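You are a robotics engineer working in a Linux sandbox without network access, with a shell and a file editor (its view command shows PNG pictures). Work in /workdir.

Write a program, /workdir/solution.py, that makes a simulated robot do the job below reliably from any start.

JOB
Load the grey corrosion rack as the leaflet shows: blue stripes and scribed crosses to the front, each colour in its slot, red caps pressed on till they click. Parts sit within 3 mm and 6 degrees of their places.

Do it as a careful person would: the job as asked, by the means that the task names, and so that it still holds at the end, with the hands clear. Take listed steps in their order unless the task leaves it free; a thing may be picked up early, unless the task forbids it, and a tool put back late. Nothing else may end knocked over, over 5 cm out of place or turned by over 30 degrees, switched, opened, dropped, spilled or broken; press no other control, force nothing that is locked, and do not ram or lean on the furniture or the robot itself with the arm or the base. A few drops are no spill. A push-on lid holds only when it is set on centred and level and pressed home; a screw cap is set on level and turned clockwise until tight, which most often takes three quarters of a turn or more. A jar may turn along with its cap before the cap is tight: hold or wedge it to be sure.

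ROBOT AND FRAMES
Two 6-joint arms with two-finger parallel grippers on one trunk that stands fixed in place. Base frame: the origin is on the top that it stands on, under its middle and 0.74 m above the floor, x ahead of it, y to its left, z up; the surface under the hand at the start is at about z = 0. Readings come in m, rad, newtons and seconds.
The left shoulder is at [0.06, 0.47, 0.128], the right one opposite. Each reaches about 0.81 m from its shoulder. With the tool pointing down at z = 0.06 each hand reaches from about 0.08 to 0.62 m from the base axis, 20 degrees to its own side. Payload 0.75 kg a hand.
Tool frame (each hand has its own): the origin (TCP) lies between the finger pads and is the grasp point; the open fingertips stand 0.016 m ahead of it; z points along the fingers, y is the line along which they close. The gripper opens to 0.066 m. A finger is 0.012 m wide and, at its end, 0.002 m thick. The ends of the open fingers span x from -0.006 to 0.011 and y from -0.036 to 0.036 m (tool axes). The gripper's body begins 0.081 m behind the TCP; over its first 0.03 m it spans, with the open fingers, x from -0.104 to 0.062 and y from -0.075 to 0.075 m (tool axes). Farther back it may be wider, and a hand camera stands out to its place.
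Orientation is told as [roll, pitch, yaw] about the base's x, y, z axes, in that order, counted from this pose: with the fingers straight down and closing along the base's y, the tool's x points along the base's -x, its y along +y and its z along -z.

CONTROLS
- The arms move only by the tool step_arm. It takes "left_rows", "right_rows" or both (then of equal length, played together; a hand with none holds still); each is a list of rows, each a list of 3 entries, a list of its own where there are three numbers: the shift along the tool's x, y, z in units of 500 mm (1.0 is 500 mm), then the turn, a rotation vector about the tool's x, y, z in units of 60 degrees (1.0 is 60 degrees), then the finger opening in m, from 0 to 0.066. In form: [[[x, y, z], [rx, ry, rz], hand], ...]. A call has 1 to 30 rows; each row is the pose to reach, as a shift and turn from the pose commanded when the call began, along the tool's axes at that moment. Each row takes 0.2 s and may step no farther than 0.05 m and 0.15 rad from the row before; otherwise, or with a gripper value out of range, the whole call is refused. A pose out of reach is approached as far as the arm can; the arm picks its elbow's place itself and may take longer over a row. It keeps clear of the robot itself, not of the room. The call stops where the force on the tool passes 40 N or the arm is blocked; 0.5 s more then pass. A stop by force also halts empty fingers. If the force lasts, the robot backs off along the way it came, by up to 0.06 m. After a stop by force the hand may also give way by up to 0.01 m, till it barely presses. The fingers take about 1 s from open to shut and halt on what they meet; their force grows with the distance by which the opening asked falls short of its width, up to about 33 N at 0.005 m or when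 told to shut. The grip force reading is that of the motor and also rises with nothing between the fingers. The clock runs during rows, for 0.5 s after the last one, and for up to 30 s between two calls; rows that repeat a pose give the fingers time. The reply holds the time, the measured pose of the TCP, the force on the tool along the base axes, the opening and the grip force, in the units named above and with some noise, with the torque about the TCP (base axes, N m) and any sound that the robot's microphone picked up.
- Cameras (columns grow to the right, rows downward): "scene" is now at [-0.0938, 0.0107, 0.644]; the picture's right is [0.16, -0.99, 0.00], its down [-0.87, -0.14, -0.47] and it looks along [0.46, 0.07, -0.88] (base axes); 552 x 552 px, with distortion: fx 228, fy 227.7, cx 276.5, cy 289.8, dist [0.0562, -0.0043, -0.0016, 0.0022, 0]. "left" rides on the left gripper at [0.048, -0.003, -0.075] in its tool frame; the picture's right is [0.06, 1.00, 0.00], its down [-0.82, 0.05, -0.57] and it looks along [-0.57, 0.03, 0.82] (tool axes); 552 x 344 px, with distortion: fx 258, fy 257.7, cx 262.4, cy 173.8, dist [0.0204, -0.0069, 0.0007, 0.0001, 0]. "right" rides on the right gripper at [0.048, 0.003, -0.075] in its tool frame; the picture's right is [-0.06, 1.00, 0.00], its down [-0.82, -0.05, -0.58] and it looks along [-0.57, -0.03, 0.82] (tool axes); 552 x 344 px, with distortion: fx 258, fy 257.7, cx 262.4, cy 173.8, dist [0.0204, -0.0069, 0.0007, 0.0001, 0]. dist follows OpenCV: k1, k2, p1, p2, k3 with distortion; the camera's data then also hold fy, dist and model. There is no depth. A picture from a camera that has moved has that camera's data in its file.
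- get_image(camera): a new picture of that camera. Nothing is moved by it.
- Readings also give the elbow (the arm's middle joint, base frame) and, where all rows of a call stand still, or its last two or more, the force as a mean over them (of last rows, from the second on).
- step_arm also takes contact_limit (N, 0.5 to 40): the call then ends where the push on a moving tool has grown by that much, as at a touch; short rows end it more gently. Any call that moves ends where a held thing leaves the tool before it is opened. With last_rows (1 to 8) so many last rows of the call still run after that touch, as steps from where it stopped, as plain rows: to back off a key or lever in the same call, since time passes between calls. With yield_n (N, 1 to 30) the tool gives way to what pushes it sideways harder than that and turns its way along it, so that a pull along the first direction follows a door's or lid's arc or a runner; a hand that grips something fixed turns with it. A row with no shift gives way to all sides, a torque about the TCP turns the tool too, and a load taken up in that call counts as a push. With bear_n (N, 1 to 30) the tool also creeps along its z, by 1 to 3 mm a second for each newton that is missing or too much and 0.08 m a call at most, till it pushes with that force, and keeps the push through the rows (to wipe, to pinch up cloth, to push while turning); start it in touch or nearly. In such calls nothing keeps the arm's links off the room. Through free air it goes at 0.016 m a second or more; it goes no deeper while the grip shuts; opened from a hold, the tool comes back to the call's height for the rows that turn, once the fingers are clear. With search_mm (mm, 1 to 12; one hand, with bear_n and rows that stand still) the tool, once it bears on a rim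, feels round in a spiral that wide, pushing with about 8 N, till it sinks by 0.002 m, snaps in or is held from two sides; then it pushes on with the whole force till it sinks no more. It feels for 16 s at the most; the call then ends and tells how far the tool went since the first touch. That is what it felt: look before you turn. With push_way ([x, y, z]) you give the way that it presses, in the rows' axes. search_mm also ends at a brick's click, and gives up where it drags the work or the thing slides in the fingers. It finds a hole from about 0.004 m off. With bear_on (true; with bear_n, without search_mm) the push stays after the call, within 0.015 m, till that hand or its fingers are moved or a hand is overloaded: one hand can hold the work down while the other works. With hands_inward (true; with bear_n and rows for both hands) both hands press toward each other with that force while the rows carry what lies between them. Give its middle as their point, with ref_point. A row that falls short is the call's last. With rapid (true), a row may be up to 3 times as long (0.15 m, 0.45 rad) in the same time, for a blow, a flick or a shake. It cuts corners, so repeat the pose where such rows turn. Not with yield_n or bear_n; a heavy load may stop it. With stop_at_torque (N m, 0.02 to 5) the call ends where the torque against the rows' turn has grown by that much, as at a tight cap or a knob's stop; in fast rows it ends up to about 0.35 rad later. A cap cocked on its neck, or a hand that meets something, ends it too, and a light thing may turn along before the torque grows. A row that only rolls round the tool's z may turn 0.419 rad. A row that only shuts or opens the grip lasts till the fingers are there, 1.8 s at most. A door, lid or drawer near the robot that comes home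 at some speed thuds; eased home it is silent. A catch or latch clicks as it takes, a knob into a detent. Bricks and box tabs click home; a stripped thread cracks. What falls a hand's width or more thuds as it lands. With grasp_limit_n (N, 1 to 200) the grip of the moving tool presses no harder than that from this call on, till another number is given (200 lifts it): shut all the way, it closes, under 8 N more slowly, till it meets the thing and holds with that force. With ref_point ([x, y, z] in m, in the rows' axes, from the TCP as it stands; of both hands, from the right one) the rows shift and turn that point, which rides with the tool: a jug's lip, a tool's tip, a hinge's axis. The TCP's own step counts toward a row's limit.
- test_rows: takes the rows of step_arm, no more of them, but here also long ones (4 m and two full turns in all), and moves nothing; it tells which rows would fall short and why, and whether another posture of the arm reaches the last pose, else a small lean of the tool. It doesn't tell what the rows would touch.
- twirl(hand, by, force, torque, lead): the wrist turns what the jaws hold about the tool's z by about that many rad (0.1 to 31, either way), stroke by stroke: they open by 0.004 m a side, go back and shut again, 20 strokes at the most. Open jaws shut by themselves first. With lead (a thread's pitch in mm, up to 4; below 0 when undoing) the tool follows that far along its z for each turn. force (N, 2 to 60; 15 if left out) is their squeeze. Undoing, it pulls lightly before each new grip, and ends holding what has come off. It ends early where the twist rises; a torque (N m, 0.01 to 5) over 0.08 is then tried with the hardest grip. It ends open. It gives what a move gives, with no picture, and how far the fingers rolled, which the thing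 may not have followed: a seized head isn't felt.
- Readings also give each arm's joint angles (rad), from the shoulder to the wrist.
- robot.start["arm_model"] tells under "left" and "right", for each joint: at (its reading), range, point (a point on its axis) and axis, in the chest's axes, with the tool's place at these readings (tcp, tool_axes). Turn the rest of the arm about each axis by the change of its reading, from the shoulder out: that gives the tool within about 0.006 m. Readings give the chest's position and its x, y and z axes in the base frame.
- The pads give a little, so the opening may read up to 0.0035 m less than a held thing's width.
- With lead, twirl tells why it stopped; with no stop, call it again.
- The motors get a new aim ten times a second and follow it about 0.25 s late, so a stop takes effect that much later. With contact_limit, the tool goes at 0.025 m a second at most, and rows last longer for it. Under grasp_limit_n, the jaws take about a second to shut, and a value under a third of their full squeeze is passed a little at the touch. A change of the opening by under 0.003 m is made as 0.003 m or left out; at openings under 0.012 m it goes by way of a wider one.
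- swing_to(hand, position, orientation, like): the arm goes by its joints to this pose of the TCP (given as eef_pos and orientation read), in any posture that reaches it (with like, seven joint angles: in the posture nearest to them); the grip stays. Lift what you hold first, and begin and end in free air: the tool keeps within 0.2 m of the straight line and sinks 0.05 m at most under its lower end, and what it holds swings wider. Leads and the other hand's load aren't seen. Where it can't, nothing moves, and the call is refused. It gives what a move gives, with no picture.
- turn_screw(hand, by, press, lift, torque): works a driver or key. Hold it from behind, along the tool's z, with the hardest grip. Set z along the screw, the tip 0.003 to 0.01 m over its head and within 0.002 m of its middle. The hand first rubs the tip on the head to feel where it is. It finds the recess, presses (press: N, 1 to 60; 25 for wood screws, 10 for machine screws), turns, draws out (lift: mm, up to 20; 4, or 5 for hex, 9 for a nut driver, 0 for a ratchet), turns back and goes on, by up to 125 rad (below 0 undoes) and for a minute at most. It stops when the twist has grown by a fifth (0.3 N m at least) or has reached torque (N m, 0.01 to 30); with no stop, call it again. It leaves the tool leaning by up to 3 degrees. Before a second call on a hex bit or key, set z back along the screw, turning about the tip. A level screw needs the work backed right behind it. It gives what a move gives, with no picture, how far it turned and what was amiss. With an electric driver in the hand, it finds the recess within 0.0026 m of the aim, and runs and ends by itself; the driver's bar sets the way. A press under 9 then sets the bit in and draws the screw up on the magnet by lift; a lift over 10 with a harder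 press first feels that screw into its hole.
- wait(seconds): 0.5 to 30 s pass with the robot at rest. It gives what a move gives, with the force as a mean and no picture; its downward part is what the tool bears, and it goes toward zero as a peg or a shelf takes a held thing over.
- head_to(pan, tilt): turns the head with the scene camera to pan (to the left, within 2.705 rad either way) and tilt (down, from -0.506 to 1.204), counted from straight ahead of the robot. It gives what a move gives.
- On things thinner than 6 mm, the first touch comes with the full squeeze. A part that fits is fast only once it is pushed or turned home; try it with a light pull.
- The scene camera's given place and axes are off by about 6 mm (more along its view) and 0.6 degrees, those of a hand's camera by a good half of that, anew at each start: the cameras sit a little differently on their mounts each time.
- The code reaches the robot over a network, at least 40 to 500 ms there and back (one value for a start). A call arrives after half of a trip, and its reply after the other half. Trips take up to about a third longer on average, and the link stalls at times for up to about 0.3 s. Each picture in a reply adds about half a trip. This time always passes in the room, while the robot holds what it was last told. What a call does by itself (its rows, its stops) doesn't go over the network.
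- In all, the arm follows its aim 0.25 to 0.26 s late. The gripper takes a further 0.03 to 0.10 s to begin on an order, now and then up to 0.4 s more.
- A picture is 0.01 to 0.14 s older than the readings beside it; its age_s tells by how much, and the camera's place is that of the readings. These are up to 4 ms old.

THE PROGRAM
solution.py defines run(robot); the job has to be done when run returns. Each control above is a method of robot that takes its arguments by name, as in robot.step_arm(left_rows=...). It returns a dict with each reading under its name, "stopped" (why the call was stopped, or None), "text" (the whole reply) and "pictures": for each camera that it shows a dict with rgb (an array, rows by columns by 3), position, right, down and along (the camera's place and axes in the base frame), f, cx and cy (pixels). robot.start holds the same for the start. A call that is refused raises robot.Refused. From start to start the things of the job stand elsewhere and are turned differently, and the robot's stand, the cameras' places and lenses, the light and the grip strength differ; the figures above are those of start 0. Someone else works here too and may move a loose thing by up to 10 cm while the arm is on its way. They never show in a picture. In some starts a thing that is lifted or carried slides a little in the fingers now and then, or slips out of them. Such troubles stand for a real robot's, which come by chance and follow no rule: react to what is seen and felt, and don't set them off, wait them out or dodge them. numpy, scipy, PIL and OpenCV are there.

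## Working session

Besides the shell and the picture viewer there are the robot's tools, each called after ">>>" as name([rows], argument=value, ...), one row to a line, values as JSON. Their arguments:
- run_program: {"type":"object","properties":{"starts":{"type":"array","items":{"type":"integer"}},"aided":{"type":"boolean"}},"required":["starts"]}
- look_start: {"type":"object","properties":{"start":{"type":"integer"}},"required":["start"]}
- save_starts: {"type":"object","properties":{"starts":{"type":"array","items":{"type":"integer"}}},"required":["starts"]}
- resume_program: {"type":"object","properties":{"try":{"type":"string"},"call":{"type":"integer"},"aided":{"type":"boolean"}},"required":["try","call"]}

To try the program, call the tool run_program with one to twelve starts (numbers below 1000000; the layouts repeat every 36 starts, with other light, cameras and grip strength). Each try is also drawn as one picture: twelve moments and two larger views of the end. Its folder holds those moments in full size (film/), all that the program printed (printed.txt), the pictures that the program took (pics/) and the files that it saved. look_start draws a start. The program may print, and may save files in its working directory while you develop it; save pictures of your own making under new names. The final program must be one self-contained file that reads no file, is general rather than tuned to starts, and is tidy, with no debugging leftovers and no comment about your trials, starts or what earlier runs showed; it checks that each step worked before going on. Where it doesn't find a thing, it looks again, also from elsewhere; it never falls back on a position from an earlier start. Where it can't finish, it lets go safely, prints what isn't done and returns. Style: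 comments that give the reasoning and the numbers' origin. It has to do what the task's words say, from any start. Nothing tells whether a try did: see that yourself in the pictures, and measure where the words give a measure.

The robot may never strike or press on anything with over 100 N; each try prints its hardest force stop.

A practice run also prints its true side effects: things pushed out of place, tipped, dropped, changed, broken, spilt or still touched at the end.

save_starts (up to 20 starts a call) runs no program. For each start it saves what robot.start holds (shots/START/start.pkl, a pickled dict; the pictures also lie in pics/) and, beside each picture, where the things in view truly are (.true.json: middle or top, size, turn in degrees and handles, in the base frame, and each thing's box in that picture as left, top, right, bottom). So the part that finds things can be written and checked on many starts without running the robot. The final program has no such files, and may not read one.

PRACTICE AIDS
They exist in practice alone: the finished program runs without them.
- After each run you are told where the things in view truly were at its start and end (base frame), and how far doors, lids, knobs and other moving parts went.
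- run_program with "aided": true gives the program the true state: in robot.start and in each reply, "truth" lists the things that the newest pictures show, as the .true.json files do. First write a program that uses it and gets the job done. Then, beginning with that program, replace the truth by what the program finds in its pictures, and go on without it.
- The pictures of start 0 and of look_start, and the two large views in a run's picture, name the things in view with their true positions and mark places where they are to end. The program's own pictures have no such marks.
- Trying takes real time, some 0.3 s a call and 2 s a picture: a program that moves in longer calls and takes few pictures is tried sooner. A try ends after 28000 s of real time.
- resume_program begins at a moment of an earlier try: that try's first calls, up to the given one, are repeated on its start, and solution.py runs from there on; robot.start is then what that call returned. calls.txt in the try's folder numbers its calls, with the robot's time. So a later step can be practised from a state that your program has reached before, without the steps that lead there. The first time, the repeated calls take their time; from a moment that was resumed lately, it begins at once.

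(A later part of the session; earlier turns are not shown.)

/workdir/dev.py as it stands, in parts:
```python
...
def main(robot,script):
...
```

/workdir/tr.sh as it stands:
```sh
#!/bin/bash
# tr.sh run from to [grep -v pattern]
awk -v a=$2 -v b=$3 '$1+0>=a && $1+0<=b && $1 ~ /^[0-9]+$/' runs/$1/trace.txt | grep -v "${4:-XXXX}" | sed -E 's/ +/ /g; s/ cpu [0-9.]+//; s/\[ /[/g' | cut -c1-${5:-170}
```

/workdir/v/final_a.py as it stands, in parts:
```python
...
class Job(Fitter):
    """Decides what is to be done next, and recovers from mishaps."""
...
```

```bash
cd /workdir; cat dev.py; cat pa.py; cat build.py
```

```text
"""Development harness: call log, trace, overlays, checkpoints, replay."""
import sys,os,pickle,time,traceback,glob,io
os.environ.setdefault('OMP_NUM_THREADS','1'); os.environ.setdefault('OPENBLAS_NUM_THREADS','1')
import numpy as np, cv2
cv2.setNumThreads(1)
np.set_printoptions(precision=1,suppress=True,linewidth=190)
def load_core(path):
    import types
    m=types.ModuleType('core'); sys.modules['core']=m; exec(compile(open(path).read(),path,'exec'),m.__dict__); return m
def pack(r):
    r=dict(r); r['pictures']={k:{**p,'rgb':cv2.imencode('.png',p['rgb'],[cv2.IMWRITE_PNG_COMPRESSION,1])[1]} for k,p in (r.get('pictures') or {}).items()}; return r
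def unpack(r):
    r=dict(r); r['pictures']={k:{**p,'rgb':cv2.imdecode(p['rgb'],1)} for k,p in r['pictures'].items()}; return r
def read_log(d):
    f=open(d+'/log.pkl','rb'); L=[]
    while 1:
        try: L.append(pickle.load(f))
        except Exception: return L
class Logged:
    def __init__(s,robot):
        s.r=robot; s.start=robot.start; s.Refused=robot.Refused; s.f=open('log.pkl','wb'); s.n=0; s.clock=0; s.real={}
        pickle.dump(('start',{},pack(robot.start)),s.f)
    def __getattr__(s,name):
        def call(**k):
            t=time.time(); s.n+=1
            try: r=getattr(s.r,name)(**k)
            except s.Refused as e: pickle.dump((name,k,str(e)),s.f); s.f.flush(); T('REFUSED',name,str(e)[:200]); raise
            a=s.real.setdefault(name,[0,0,0]); a[0]+=1; a[1]+=time.time()-t; a[2]+=r.get('clock',s.clock)-s.clock; s.clock=r.get('clock',s.clock)
            pickle.dump((name,k,pack(r)),s.f); s.f.flush()
            if r.get('stopped') or r.get('heard'): T('  !!',name,r.get('stopped'),r.get('heard'))
            return r
        return call
class End(BaseException): pass
class Replay:
    class Refused(Exception): pass
    def __init__(s,d,n=0): s.L=read_log(d); s.n=n; s.start=unpack(s.L[0][2]); s.clock=0; s.real={}
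    def __getattr__(s,name):
        def call(**k):
            if name=='wait' and (s.n+1>=len(s.L) or s.L[s.n+1][0]!='wait'):
                return unpack([e[2] for e in s.L[:s.n+1] if isinstance(e[2],dict) and 'left_eef_pos' in e[2]][-1])
            s.n+=1
            if s.n>=len(s.L) or s.L[s.n][0]!=name or s.L[s.n][1].get('camera')!=k.get('camera'): raise End(f'{s.n} wanted {name} {k.get("camera")}')
            r=s.L[s.n][2]
            if isinstance(r,str): raise s.Refused(r)
            s.clock=r.get('clock',s.clock); return unpack(r)
        return call
G={'out':sys.stdout,'robot':None,'views':[],'ov':'ov'}
def T(*a):
    r=G['robot']; print(f'{r.n if r else 0:4d} {r.clock if r else 0:4.0f}',*a,file=G['out'],flush=True)
def kinds(C): return {k.name+str(i):k for i,k in enumerate([C.RACK,C.TRAY,C.STAND,C.LEAFLET,C.BAR,C.ROD,C.CAP,C.TUBE,C.FUNNEL,C.PANEL,C.MOUNTS])}
def save(C,obj,path,robot):
    ids={id(k):n for n,k in kinds(C).items()}; ids.update({id(k.shape):'s'+n for n,k in kinds(C).items()}); ids[id(robot)]='robot'
    class P(pickle.Pickler):
        def persistent_id(s,o): return ids.get(id(o))
    with open(path,'wb') as f: P(f).dump(obj)
def load(C,path,robot=None):
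    K=kinds(C); K.update({'s'+n:k.shape for n,k in list(K.items())}); K['robot']=robot
    class U(pickle.Unpickler):
        def persistent_load(s,i): return K[i]
    r=U(open(path,'rb')).load()
    for t in (r[0] if isinstance(r,tuple) else r).things: vars(t).setdefault('haunts',{t.seat:t.local} if t.seat else {})
    return r
def draw(v,things,s=2,rot=None,only=None):
    im=cv2.resize(v.rgb[...,::-1].clip(0,255).astype(np.uint8),None,fx=s,fy=s,interpolation=cv2.INTER_CUBIC)
    for t in (only or things):
        for u in np.round((v.edges_of(t,things)[1]+.5)*s-.5).astype(int): im[u[1]:u[1]+1+(s>2),u[0]:u[0]+1+(s>2)]=(255,0,255) if im[min(u[1],len(im)-1),min(u[0],im.shape[1]-1)].min()>120 else (0,255,0)
    return np.ascontiguousarray(im[::-1,::-1]) if (v.height<400 if rot is None else rot) else im
def mmdeg(x): return np.r_[x[:3]*1e3,x[3:]*57.3]
def instrument(C,robot,ck=True,fits=True):
    G['robot']=robot; os.makedirs(G['ov'],exist_ok=True)
    fit0=C.fit
    def fit(views,group,others,frame,*a,**k):
        T0=group[0].T; r=fit0(views,group,others,frame,*a,**k)
        if fits and not G.get('quiet'): T(f'      fit {group[0]} {len(views)}v {r[0]:.2f}',mmdeg(C.difference(frame,group[0].T@C.inv(T0)@frame)))
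        return r
    C.fit=fit
    def wrap(cls,name,pre=None,post=None):
        if not hasattr(cls,name): return
        f=getattr(cls,name)
        def g(*a,**k):
            if pre: pre(*a,**k)
            t=time.process_time()
            try: r=f(*a,**k)
            except Exception as e:
                if post: post(e,time.process_time()-t,*a,**k)
                raise
            if post: post(r,time.process_time()-t,*a,**k)
            return r
        setattr(cls,name,g)
    def q0(*a,**k): G['quiet']=G.get('quiet',0)+1
    def q1(r,t,v,th,*a,**k): G['quiet']-=1; T(f'      recognise {th} {r:.2f}',th.T[:3,3]*1e3,th.T[:3,2])
    wrap(C,'recognise',q0,q1)
    def flush(job,tag):
        for n,v in G['views']:
            im=draw(v,job.things); cv2.putText(im,f'{n} {tag}',(4,22),0,.8,(0,255,255),2); cv2.imwrite(f'{G["ov"]}/{n:04d}.jpg',im,[1,88])
        G['views'].clear()
    G['flush']=flush
    def seen(r,t,job,*a,**k):
        if not isinstance(r,Exception): G['views'].append((robot.n,r))
    wrap(C.Bench,'picture',None,seen)
    def chk0(job,*a): chk(job,*a)
    def quiet(name):
        def post(r,t,job,*a,**k):
            T(f'   {name}',*[x for x in a if isinstance(x,C.Thing)],'->',f'{r:.2f}' if isinstance(r,float) else r,f'cpu {t:.1f}'); flush(job,name)
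        return post
    def si(r,t,job,v,th,*a): T(f'   sits {th} {r[0]:.2f} askew {r[1]}',*(['cross',[round(float(C.crossed(x,th,job.things)),2) for x in v]] if th.kind is C.PANEL else []))
    wrap(C.Job,'sits',None,si)
    for n in ('look_again','measure_held','verify','inspect','find_rack','relocate','review','track_down','try_guesses','look_round','shove'): wrap(C.Job,n,None,quiet(n))
    def mo(r,t,job,v,th,*a): G['quiet']=0; T(f'   make_out {th} {r:.2f}',th.middle*1e3,th.T[:3,2].round(2).tolist(),'seat' if th.seat else '','askew' if th.askew else '',f'cpu {t:.1f}')
    wrap(C.Job,'make_out',q0,mo)
    wrap(C.Job,'advance',chk0); wrap(C.Job,'recover',lambda j:(chk0(j),T('RECOVER')))
    def adj(r,t,job,*a):
        T('   adjust rms',np.sqrt((r**2).mean(1)),'rack',job.rack.T[:2,3]*1e3,f'{C.yaw_of(job.rack.T)*57.3:.1f} cpu {t:.1f}')
        for arm in job.arms: T('      ',arm.errors*1e3)
    wrap(C.Bench,'adjust',None,adj)
    def trav(job,arm,*a,**k):
        if job.floor and len(G['views'])and G['views'][-1][1].height<400:
            keep=[x for x in G['views'] if x[1].height>400]; G['views'][:]=[x for x in G['views'] if x[1].height<400]; flush(job,'cal'); G['views'][:]=keep
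    wrap(C.Bench,'travel',trav)
    wrap(C.Bench,'make_room',lambda j,arm,*a:G.__setitem__('mr',robot.n),lambda r,t,j,arm,*a:robot.n!=G['mr'] and T('   MADE ROOM for',arm.hand))
    def chk(job,*a,**k):
        if ck:
            for arm in job.arms: arm.reply={k:v for k,v in arm.reply.items() if k!='pictures'}
            save(C,(job,a),f'ck{robot.n:04d}.pkl',robot)
    def co(job,p): T('MOVE',describe(C,p))
    wrap(C.Job,'carry_out',co); wrap(C.Job,'press',lambda j,c:T('PRESS'),quiet('press'))
    wrap(C.Job,'choose',None,lambda r,t,*a:T(f'   choose cpu {t:.1f}',r if isinstance(r,Exception) else ''))
    wrap(C.Job,'survey',None,lambda r,t,job,*a:(chk(job),flush(job,'survey'),T(f'survey cpu {t:.1f}',mmdeg(job.scene_error))))
    def ln(r,t,arm,X,step=0,point=(0,0,0),**k): T('        line',(C.apply(arm.T,point)-C.apply(X,point))*1e3,f'{np.linalg.norm(C.difference(arm.T,X)[3:])*1e3:.0f}mrad gap {arm.gap*1e3:.1f}','' if k.get('rest',1) else '~')
    wrap(C.Arm,'line',None,ln)
    wrap(C.Arm,'fingers',None,lambda r,t,arm,o,**k:T(f'        fingers {o*1e3:.0f} -> {arm.gap*1e3:.1f}'))
def describe(C,p):
    g=p.grasp.local; e=p.put.place.local
    return f'{p.arm.hand} {p.thing} {(p.thing.T[:3,3]*1e3).round()} -> {(p.seat.pose()[:3,3]*1e3).round()} cost {p.cost:.1f} (g{p.grasp.cost:.1f} pick {p.pick.cost if p.pick else 0:.1f} put {p.put.cost:.1f}) slant {np.degrees(np.arccos(np.clip(-g[2,2],-1,1))):.0f} cam {"low" if g[0,2]<0 else "high"} open {p.grasp.opening*1e3:.0f} depth {p.put.place.depth*1e3:.0f} q {p.pick.q if p.pick else 0} {p.put.q}'
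def main(robot,script):
    import shutil; shutil.copy('/workdir/core.py','core_used.py')
    C=load_core('core_used.py'); r=Logged(robot); G['out']=open('trace.txt','w'); instrument(C,r); t=time.time()
    out=sys.stdout
    said=[]
    def pr(*a,**k): T('PRINT',*a); said.append(' '.join(map(str,a)))
    C.print=pr
    try: script(C,r)
    except Exception: T(traceback.format_exc()); print(traceback.format_exc()[-200:])
    import collections; print('; '.join(f'{s[:70]} x{n}' for s,n in list(collections.Counter(said).items())[:10]))
    T(f'done real {time.time()-t:.0f} cpu {time.process_time():.0f}',{k:np.round(v).tolist() for k,v in r.real.items()})
def start_no(): return int(os.getcwd().split('start')[-1])
def resume(C,robot,path,base):
    open('base.txt','w').write(str(base))
    j,a=load(C,path,robot); fresh=C.Job(robot)
    for k,v in vars(fresh).items(): vars(j).setdefault(k,v)
    for arm,f in zip(j.arms,fresh.arms):
        for k,v in vars(f).items(): vars(arm).setdefault(k,v)
    for t in j.things:
        for k,v in vars(C.Thing(t.kind,t.local)).items(): vars(t).setdefault(k,v)
        t.failures=[]
    for k in [k for k in j.seats if k[1] in C.ROWS and not any(j.occupant(s) for s in j.seats[k])]: del j.seats[k]
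    j.attempts.clear()
    if j.lost: j.recover()
    j.begin=lambda:None; C.Job.__getstate__=lambda s:{k:v for k,v in vars(s).items() if k!='begin'}
    J=C.Job
    class Once:
        def __call__(s,robot): C.Job=J; return j
    C.Job=Once(); C.run(robot)
"""Patch from stdin. Blocks: '@@ N' (or file name), old text, '====', new text. Old text may hold one line '...' (skips to the rest).
'@@ N append' adds at the end. A block that fails is kept in v/failed.txt; the others are applied."""
import sys,re,glob,subprocess
bad=''
for blk in re.split(r'^@@ ',sys.stdin.read(),flags=re.M)[1:]:
    head,body=blk.split('\n',1); n=head.split()[0]
    f=glob.glob(f'/workdir/src/p{n}_*.py')[0] if n.isdigit() else n; s=open(f).read()
    try:
        if 'append' in head: s+=body
        else:
            old,new=re.split(r'^====\n',body,flags=re.M)
            if '\n...\n' in old:
                a,b=old.split('\n...\n'); b=b.rstrip('\n'); assert s.count(a)==1,('start',s.count(a)); i=s.index(a); j=s.index(b,i+len(a)) if b else len(s)
                s=s[:i]+new+s[j:]      # up to, not including, the end text
            else:
                old,new=old[:-1],new[:-1]; assert s.count(old)==1,s.count(old); s=s.replace(old,new)
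        open(f,'w').write(s)
    except Exception as e: print('FAILED',head,repr(e),body[:70]); bad+='@@ '+blk
open('/workdir/v/failed.txt','w').write(bad)
subprocess.run('cd /workdir && python build.py && python -m py_compile core.py && mkdir -p v/bak && cp core.py v/bak/$(date +%d%H%M%S).py',shell=True)
import glob,re,sys
out=''
for f in sorted(glob.glob('/workdir/src/p*.py')):
    s=re.sub(r'^from p\d\w+ import \*\n+','',open(f).read()); out+=s.rstrip('\n')+'\n\n\n'
open(sys.argv[1] if sys.argv[1:] else '/workdir/core.py','w').write(out.rstrip('\n')+'\n')
```

```bash
cd /workdir && python - <<'E'
import cv2,numpy as np
ims=[]
for n in (223,233,240,255,273,289,313,347,400,444):
    r=cv2.imread(f'runs/051_start1015/pics/{n:03d}_right.png')[::-1,::-1]
    l=cv2.imread(f'runs/051_start1015/pics/{n+1:03d}_left.png')[::-1,::-1]
    a=cv2.resize(r[170:344,240:340],None,fx=3,fy=3,interpolation=cv2.INTER_CUBIC)
    b=cv2.resize(l[165:285,275:335],(300,600),interpolation=cv2.INTER_CUBIC)[:480]
    im=np.vstack([a,b]); cv2.putText(im,str(n),(4,20),0,.7,(0,255,255),2); ims.append(im)
cv2.imwrite('v/a.png',np.hstack(ims[:5])); cv2.imwrite('v/b.png',np.hstack(ims[5:]))
E
```

```text
(no output)
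```

View /workdir/v/a.png

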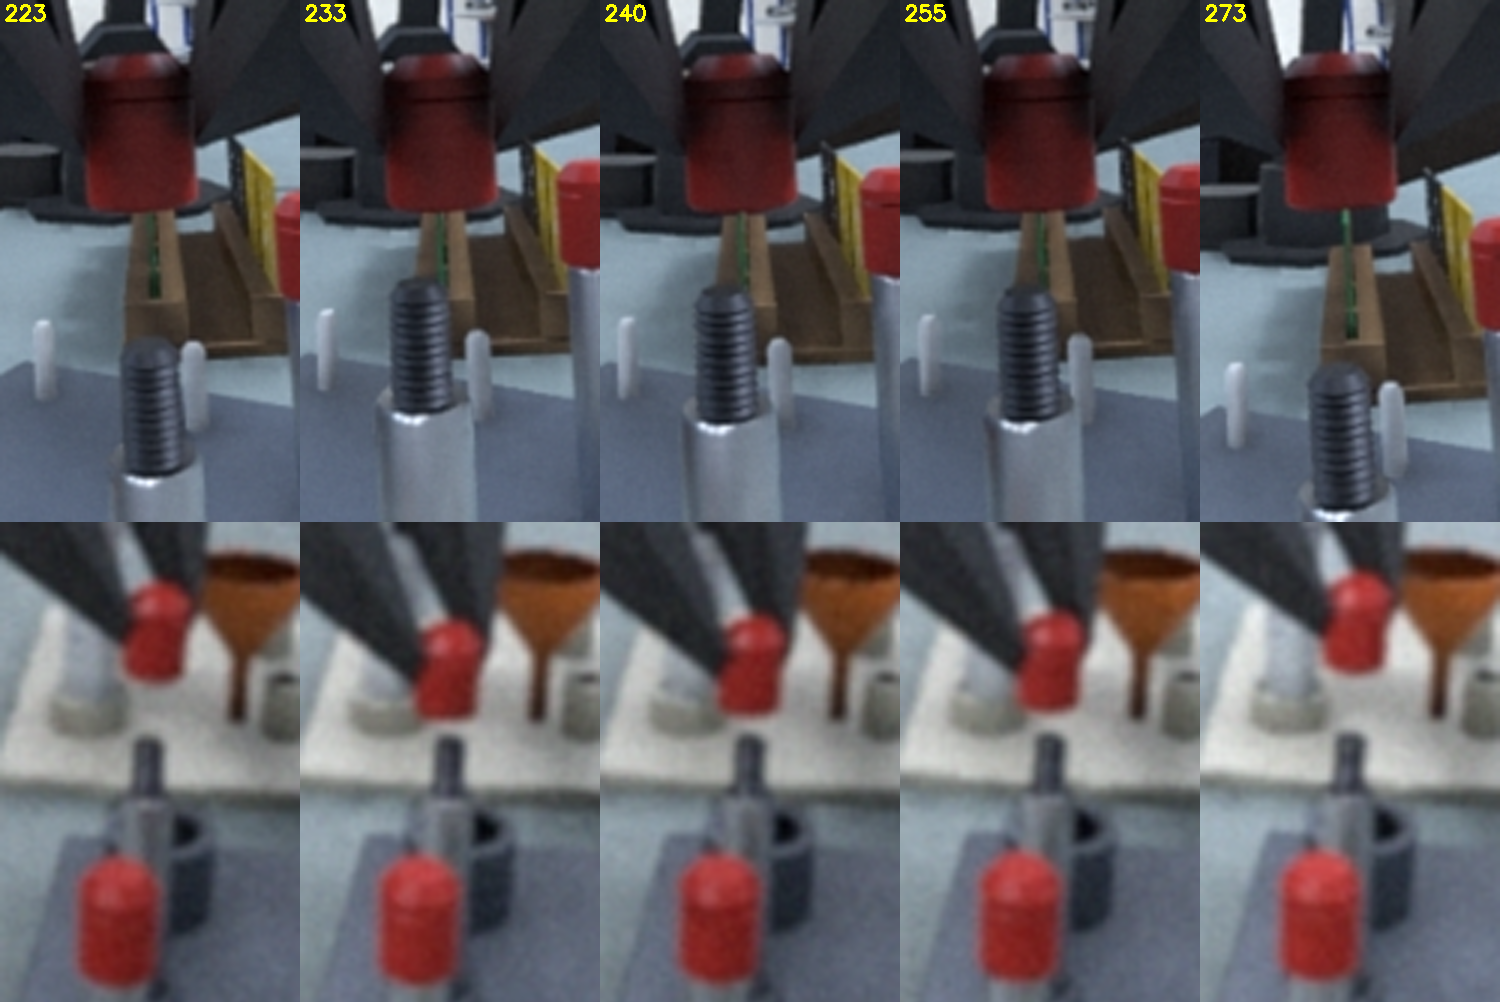

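```bash
cd /workdir && python build.py && cmp core.py v/final_a.py
cat > solution.py <<'E'
import sys; sys.path[:0]=['/workdir']
import dev
def script(C,robot):
    adv=C.Job.advance
    def advance(j,seat,*a):
        if seat.kind is C.TUBE or robot.n>300: raise RuntimeError('enough')
        return adv(j,seat,*a)
    C.Job.advance=advance
    C.run(robot)
def run(robot): dev.main(robot,script)
E
```

```text
(no output)
```

>>> run_program(starts=[1015])

```text
start 1015: the program ran to its end; ended at 360 s after 214 calls; force stops 0; side effects: none; picture: runs/052_start1015/film.png
truly, at the start (base frame, m): slotted bar middle [0.424, 0.267, 0.011], turned -85.0 degrees; slotted bar middle [0.687, 0.153, 0.011], turned 116.0 degrees; scribed panel middle [0.24, 0.333, 0.051], turned -61.0 degrees; scribed panel middle [0.184, 0.302, 0.051], turned -61.0 degrees; scribed panel middle [0.298, 0.228, 0.051], turned -61.0 degrees; scribed panel middle [0.242, 0.197, 0.051], turned -61.0 degrees; scribed panel middle [0.327, 0.176, 0.051], turned -61.0 degrees; scribed panel middle [0.271, 0.145, 0.051], turned -61.0 degrees; scribed panel middle [0.269, 0.281, 0.051], turned -61.0 degrees; scribed panel middle [0.213, 0.25, 0.051], turned -61.0 degrees; rod sample middle [0.314, -0.457, 0.057], turned -87.0 degrees; measuring tube middle [0.471, -0.377, 0.06], turned -87.0 degrees; fog funnel middle [0.124, -0.271, 0.036], turned 104.0 degrees; rod sample middle [0.317, -0.507, 0.057], turned -87.0 degrees; measuring tube middle [0.475, -0.473, 0.06], turned -87.0 degrees; fog funnel middle [0.407, -0.391, 0.046], turned -54.0 degrees
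truly, at the end (base frame, m): slotted bar middle [0.424, 0.267, 0.011], turned -85.0 degrees; slotted bar middle [0.687, 0.153, 0.011], turned 116.0 degrees; scribed panel middle [0.24, 0.333, 0.051], turned -61.0 degrees; scribed panel middle [0.184, 0.302, 0.051], turned -61.0 degrees; scribed panel middle [0.298, 0.228, 0.051], turned -61.0 degrees; scribed panel middle [0.242, 0.197, 0.051], turned -61.0 degrees; scribed panel middle [0.327, 0.176, 0.051], turned -61.0 degrees; scribed panel middle [0.271, 0.145, 0.051], turned -61.0 degrees; scribed panel middle [0.269, 0.281, 0.051], turned -61.0 degrees; scribed panel middle [0.213, 0.25, 0.051], turned -61.0 degrees; rod sample middle [0.43, -0.14, 0.07], turned -45.0 degrees; measuring tube middle [0.471, -0.377, 0.06], turned -87.0 degrees; fog funnel middle [0.124, -0.271, 0.036], turned 104.0 degrees; rod sample middle [0.43, -0.07, 0.07], turned 16.0 degrees; measuring tube middle [0.475, -0.473, 0.06], turned -87.0 degrees; fog funnel middle [0.407, -0.391, 0.046], turned -54.0 degrees
 "solution.py", line 6, in advance
    if seat.kind is C.TUBE or robot.n>300: raise RuntimeError('enough')
                                           ^^^^^^^^^^^^^^^^^^^^^^^^^^^^
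RuntimeError: enough

Trying again, as the cap lies otherwise than it seemed. x1
```

```bash
cd /workdir && cp v/final_a.py solution.py; ./tr.sh 052_start1015 140 220 | head -120
```

```text
 140 248 line [0.4 0.1 0. ] 5mrad gap 30.4 ~
 141 250 line [-0. -0.1 -0.2] 2mrad gap 30.4 
 142 252 fingers 0 -> 14.3
 143 253 line [0.2 -0.3 -0.3] 5mrad gap 14.3 ~
 147 259 fit rack 2v 0.79 [0.2 -0.2 -0.4 -0.1 -0. -0.2]
 147 259 fit rack 1v 0.80 [0. -0.1 -0.9 0. 0. -0.1]
 147 259 fit rack 1v 0.81 [0.2 0.2 -0.4 0. -0. 0. ]
 147 259 fit rod 2v 0.64 [-0.2 -0.2 -0. 0.1 -0.2 -0. ]
 147 259 fit cap 2v 0.71 [0. 0.1 -1.3 -0.2 -0.6 0. ]
 147 259 fit cap 2v 0.52 [-0.2 0.3 -0.3 0.1 -1.3 0.1]
 147 259 fit cap 2v 0.71 [-0.2 0.2 0.4 -0.2 0.5 0. ]
 147 259 fit cap 2v 0.61 [1.4 0.3 0.2 -0.1 0.8 0. ]
 147 259 fit cap 2v 0.29 [-0.1 -0.2 1.2 0.1 0.3 -0. ]
 147 259 fit cap 2v 0.32 [-0.5 -0.2 -0.9 0.1 0.2 -0. ]
 147 259 fit cap 2v 0.45 [-0.5 0.2 0.4 -0.1 3.1 -0. ]
 147 259 measure_held -> False
 148 261 line [0.3 0.5 -0.3] 3mrad gap 14.3 
 149 263 line [-0.9 -0.8 -0.2] 5mrad gap 14.3 
 150 264 line [-0.4 -0.1 0.2] 2mrad gap 14.3 
 151 267 line [-0.3 1. -0.6] 4mrad gap 14.3 
 152 268 line [-0.9 0. 0.3] 4mrad gap 14.3 
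 155 270 fit rack 2v 0.77 [0.2 -0.1 0.3 -0. 0. -0. ]
 155 270 fit rack 1v 0.74 [0.3 -0. -0.7 -0. 0. -0.1]
 155 270 fit rack 1v 0.83 [0.1 0.2 -0.2 -0. -0. 0. ]
 155 270 fit rod 2v 0.67 [-0. -0.1 0. 0.4 -0.2 -0. ]
 155 270 fit cap 2v 0.71 [0.1 -0. -0.2 -0.1 -0.1 -0. ]
 155 270 fit cap 2v 0.50 [-1.9 0. 1.6 0.1 0.1 0. ]
 155 270 fit cap 2v 0.49 [0.9 0. 0.3 0. -0.4 0. ]
 155 270 fit cap 2v 0.51 [-0.1 0. -1.4 0.1 1.1 0. ]
 155 270 fit cap 2v 0.23 [-0.2 -0.2 -0.5 0.2 -0.1 -0. ]
 155 270 fit cap 2v 0.32 [-0.8 0.2 -1.4 -0.1 -0.4 0. ]
 155 270 fit cap 2v 0.53 [-0.1 0.1 -1. 0. -1.9 0. ]
 155 270 fit cap 2v 0.35 [-0. -0.2 -0.6 0. -0.8 -0. ]
 155 270 fit cap 2v 0.51 [-1.4 0.1 2. 0.2 -1.4 0. ]
 155 270 fit cap 2v 0.37 [-1. -0.2 0.3 0. -2.2 -0.1]
 155 270 measure_held -> False
 157 273 fingers 29 -> 29.3
 158 275 line [-0.6 -0. -0.2] 2mrad gap 29.3 ~
 161 276 fit rack 2v 0.76 [0.2 0. -0.2 -0. 0. -0. ]
 161 276 fit rack 1v 0.87 [-0.1 -0.2 -0.9 0. 0. -0.2]
 161 276 fit rack 1v 0.81 [0.1 0.1 -0.3 0. -0. 0. ]
 161 276 fit cap 2v 0.81 [0.5 0.6 1.1 0.5 1.1 -0. ]
 161 276 fit cap 2v 0.82 [-0.7 -0.5 -0.4 0.1 -1. -0. ]
 161 276 sits cap 0.82 askew False
 161 276 verify cap -> None
 161 276 PRESS
 166 284 fit rack 2v 0.79 [-0.4 -1. -0.2 -0. 0.1 0. ]
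 166 284 fit rack 1v 0.72 [-0.1 0.2 -0.3 0. -0. 0. ]
 166 284 fit rack 1v 0.84 [0. 0.1 -0.5 0.1 0. -0.1]
 166 284 fit rod 2v 0.74 [0.1 -0.2 0. 0.3 0.3 -0. ]
 167 286 fingers 0 -> 0.0
 168 288 line [-0.5 0.7 1.8] 4mrad gap 0.0 
 169 290 line [0.3 1.9 2. ] 10mrad gap 0.0 
 173 295 !! step_arm None snap
 175 298 line [0.1 -0.3 1.7] 2mrad gap 0.0 ~
 175 298 press cap -> None
 175 298 choose 
 175 298 MOVE right cap [315. -410. 17.] -> [430. -144. 103.] cost 5.8 (g3.0 pick 2.4 put 0.4) slant 60 cam low open 29 depth 12 q [-0.3 -0. 2.4 0.7 0.9 1. ] [0.3 0.6 1.4
 176 300 fingers 29 -> 29.0
 179 307 recognise cap 1.56 [313.4 -411.9 17.4] [-0.1 -1. -0. ]
 179 307 fit cap 1v 0.88 [0. 0. -0. 0. -0. -0.]
 179 307 fit cap 1v 0.88 [0. 0. -0.2 0. -0. -0.1]
 179 307 look_again cap -> True
 180 309 line [0.2 -0.6 0.7] 3mrad gap 29.0 ~
 181 311 line [0.9 -0.9 0.4] 3mrad gap 29.0 
 182 313 line [0. -0.1 0.6] 3mrad gap 29.0 
 183 314 fingers 0 -> 14.3
 184 316 line [-0.2 -1.1 -0.3] 9mrad gap 14.3 ~
 189 325 fit rack 2v 0.80 [0.5 2.4 0.8 0.1 -0.1 -0.2]
 189 325 fit rack 1v 0.82 [-0.3 0.1 -0.3 -0.1 -0. -0.1]
 189 325 fit rack 1v 0.81 [-0.2 0.2 -0.1 -0. 0. -0.1]
 189 325 fit rod 2v 0.67 [-0.1 -0.1 -0.1 1.1 -0.1 0. ]
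 189 325 fit cap 2v 0.73 [0.1 0.4 -0.4 -0.2 -0.1 0.1]
 189 325 fit cap 2v 0.74 [0.5 0.4 -0.6 -0.2 -3.1 0.1]
 189 325 fit cap 2v 0.65 [-0.1 0.5 -0.1 -0.2 -1.6 0.1]
 189 325 fit cap 2v 0.69 [-0.3 0.4 -1.6 -0.2 2.5 0.2]
 189 325 fit cap 2v 0.66 [0.2 0.4 -1.1 -0.2 3.3 0.1]
 189 325 fit cap 2v 0.37 [-1.6 0. 2.7 0. -0.1 -0. ]
 189 325 fit cap 2v 0.33 [1.2 -0.1 -1.3 -0. -2. 0. ]
 189 325 measure_held -> False
 190 328 line [0.2 0.1 -1.5] 8mrad gap 14.3 
 191 330 line [-0.2 -0. -0.3] 6mrad gap 14.3 
 192 332 line [0.2 -0.1 0.2] 9mrad gap 14.3 
 195 333 fit rack 2v 0.77 [0.3 0. 0.3 0.1 0. 0. ]
 195 333 fit rack 1v 0.73 [-0. -0.1 -0.4 -0.1 -0. -0.1]
 195 333 fit rack 1v 0.81 [-0.2 0. -0. -0. 0.1 -0.1]
 195 333 fit rod 2v 0.59 [-0.1 -0.1 -0. 0.4 -0.2 0. ]
 195 333 fit cap 2v 0.68 [0.1 0.1 -0.3 -0.1 0.8 0.1]
 195 333 fit cap 2v 0.68 [0.1 0.1 -0.3 -0.1 0.8 0.1]
 195 333 fit cap 2v 0.56 [-0.1 0.2 -0.1 -0. 2.1 -0. ]
 195 333 fit cap 2v 0.60 [-0.1 0. -1.6 -0. -0.5 0. ]
 195 333 fit cap 2v 0.61 [0.6 0.1 -0.4 -0.1 2.3 0. ]
 195 333 fit cap 2v 0.53 [0.2 0.2 -1.8 -0.2 0.9 0.1]
 195 333 fit cap 2v 0.58 [-0.7 0.1 -1.3 -0.1 0.3 0.1]
 195 333 fit cap 2v 0.68 [1.3 0.3 -1. -0.1 -2.3 0.1]
 195 333 fit cap 2v 0.60 [1. 0.3 -0.9 -0.1 -1.5 -0. ]
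 195 333 fit cap 2v 0.68 [-1.1 0.3 -0.8 -0.1 6.7 0.1]
 195 333 measure_held -> False
 197 336 fingers 29 -> 29.5
 198 339 line [-0.2 -1.1 -1.5] 9mrad gap 29.5 ~
 201 340 fit rack 2v 0.78 [0. -0.2 0.1 -0. -0. 0. ]
 201 340 fit rack 1v 0.79 [0. -0.2 -0.1 -0. 0. -0.1]
 201 340 fit rack 1v 0.77 [-0.3 -0.1 0.1 -0. 0.1 -0.1]
 201 340 fit cap 2v 0.78 [0.9 0.6 1.1 0.4 -0. -0. ]
 201 340 fit cap 2v 0.82 [-0.1 -0.4 0.1 -0.1 1.4 -0. ]
 201 340 sits cap 0.82 askew False
 201 340 verify cap -> None
 201 340 PRESS
 205 346 fit rack 2v 0.74 [-1. -2.3 -0.2 0. 0. 0.3]
 205 346 fit rack 1v 0.74 [-0. -0.1 -0. -0. -0. 0. ]
 205 346 fit rack 1v 0.84 [0.5 -0. -0.8 0.1 -0. -0. ]
 205 346 fit rod 2v 0.76 [0.1 0.1 0. -0.8 0. 0. ]
 206 348 fingers 0 -> 0.0
 207 350 line [-0.7 0.5 0.2] 1mrad gap 0.0 
 208 352 line [-0.1 -0.3 1. ] 4mrad gap 0.0 
 212 357 !! step_arm None snap
 214 360 line [-0.3 -0.1 -1.4] 1mrad gap 0.0 ~
 214 360 press cap -> None
 214 360 Traceback (most recent call last):
 214 360 done real 391 {'swing_to': [2.0, 1.0, 2.0], 'step_arm': [121.0, 268.0, 313.0], 'head_to': [1.0, 1.0, 1.0], 'wait': [38.0, 38.0, 43.0], 'get_image': [52.0, 47.0, 
```

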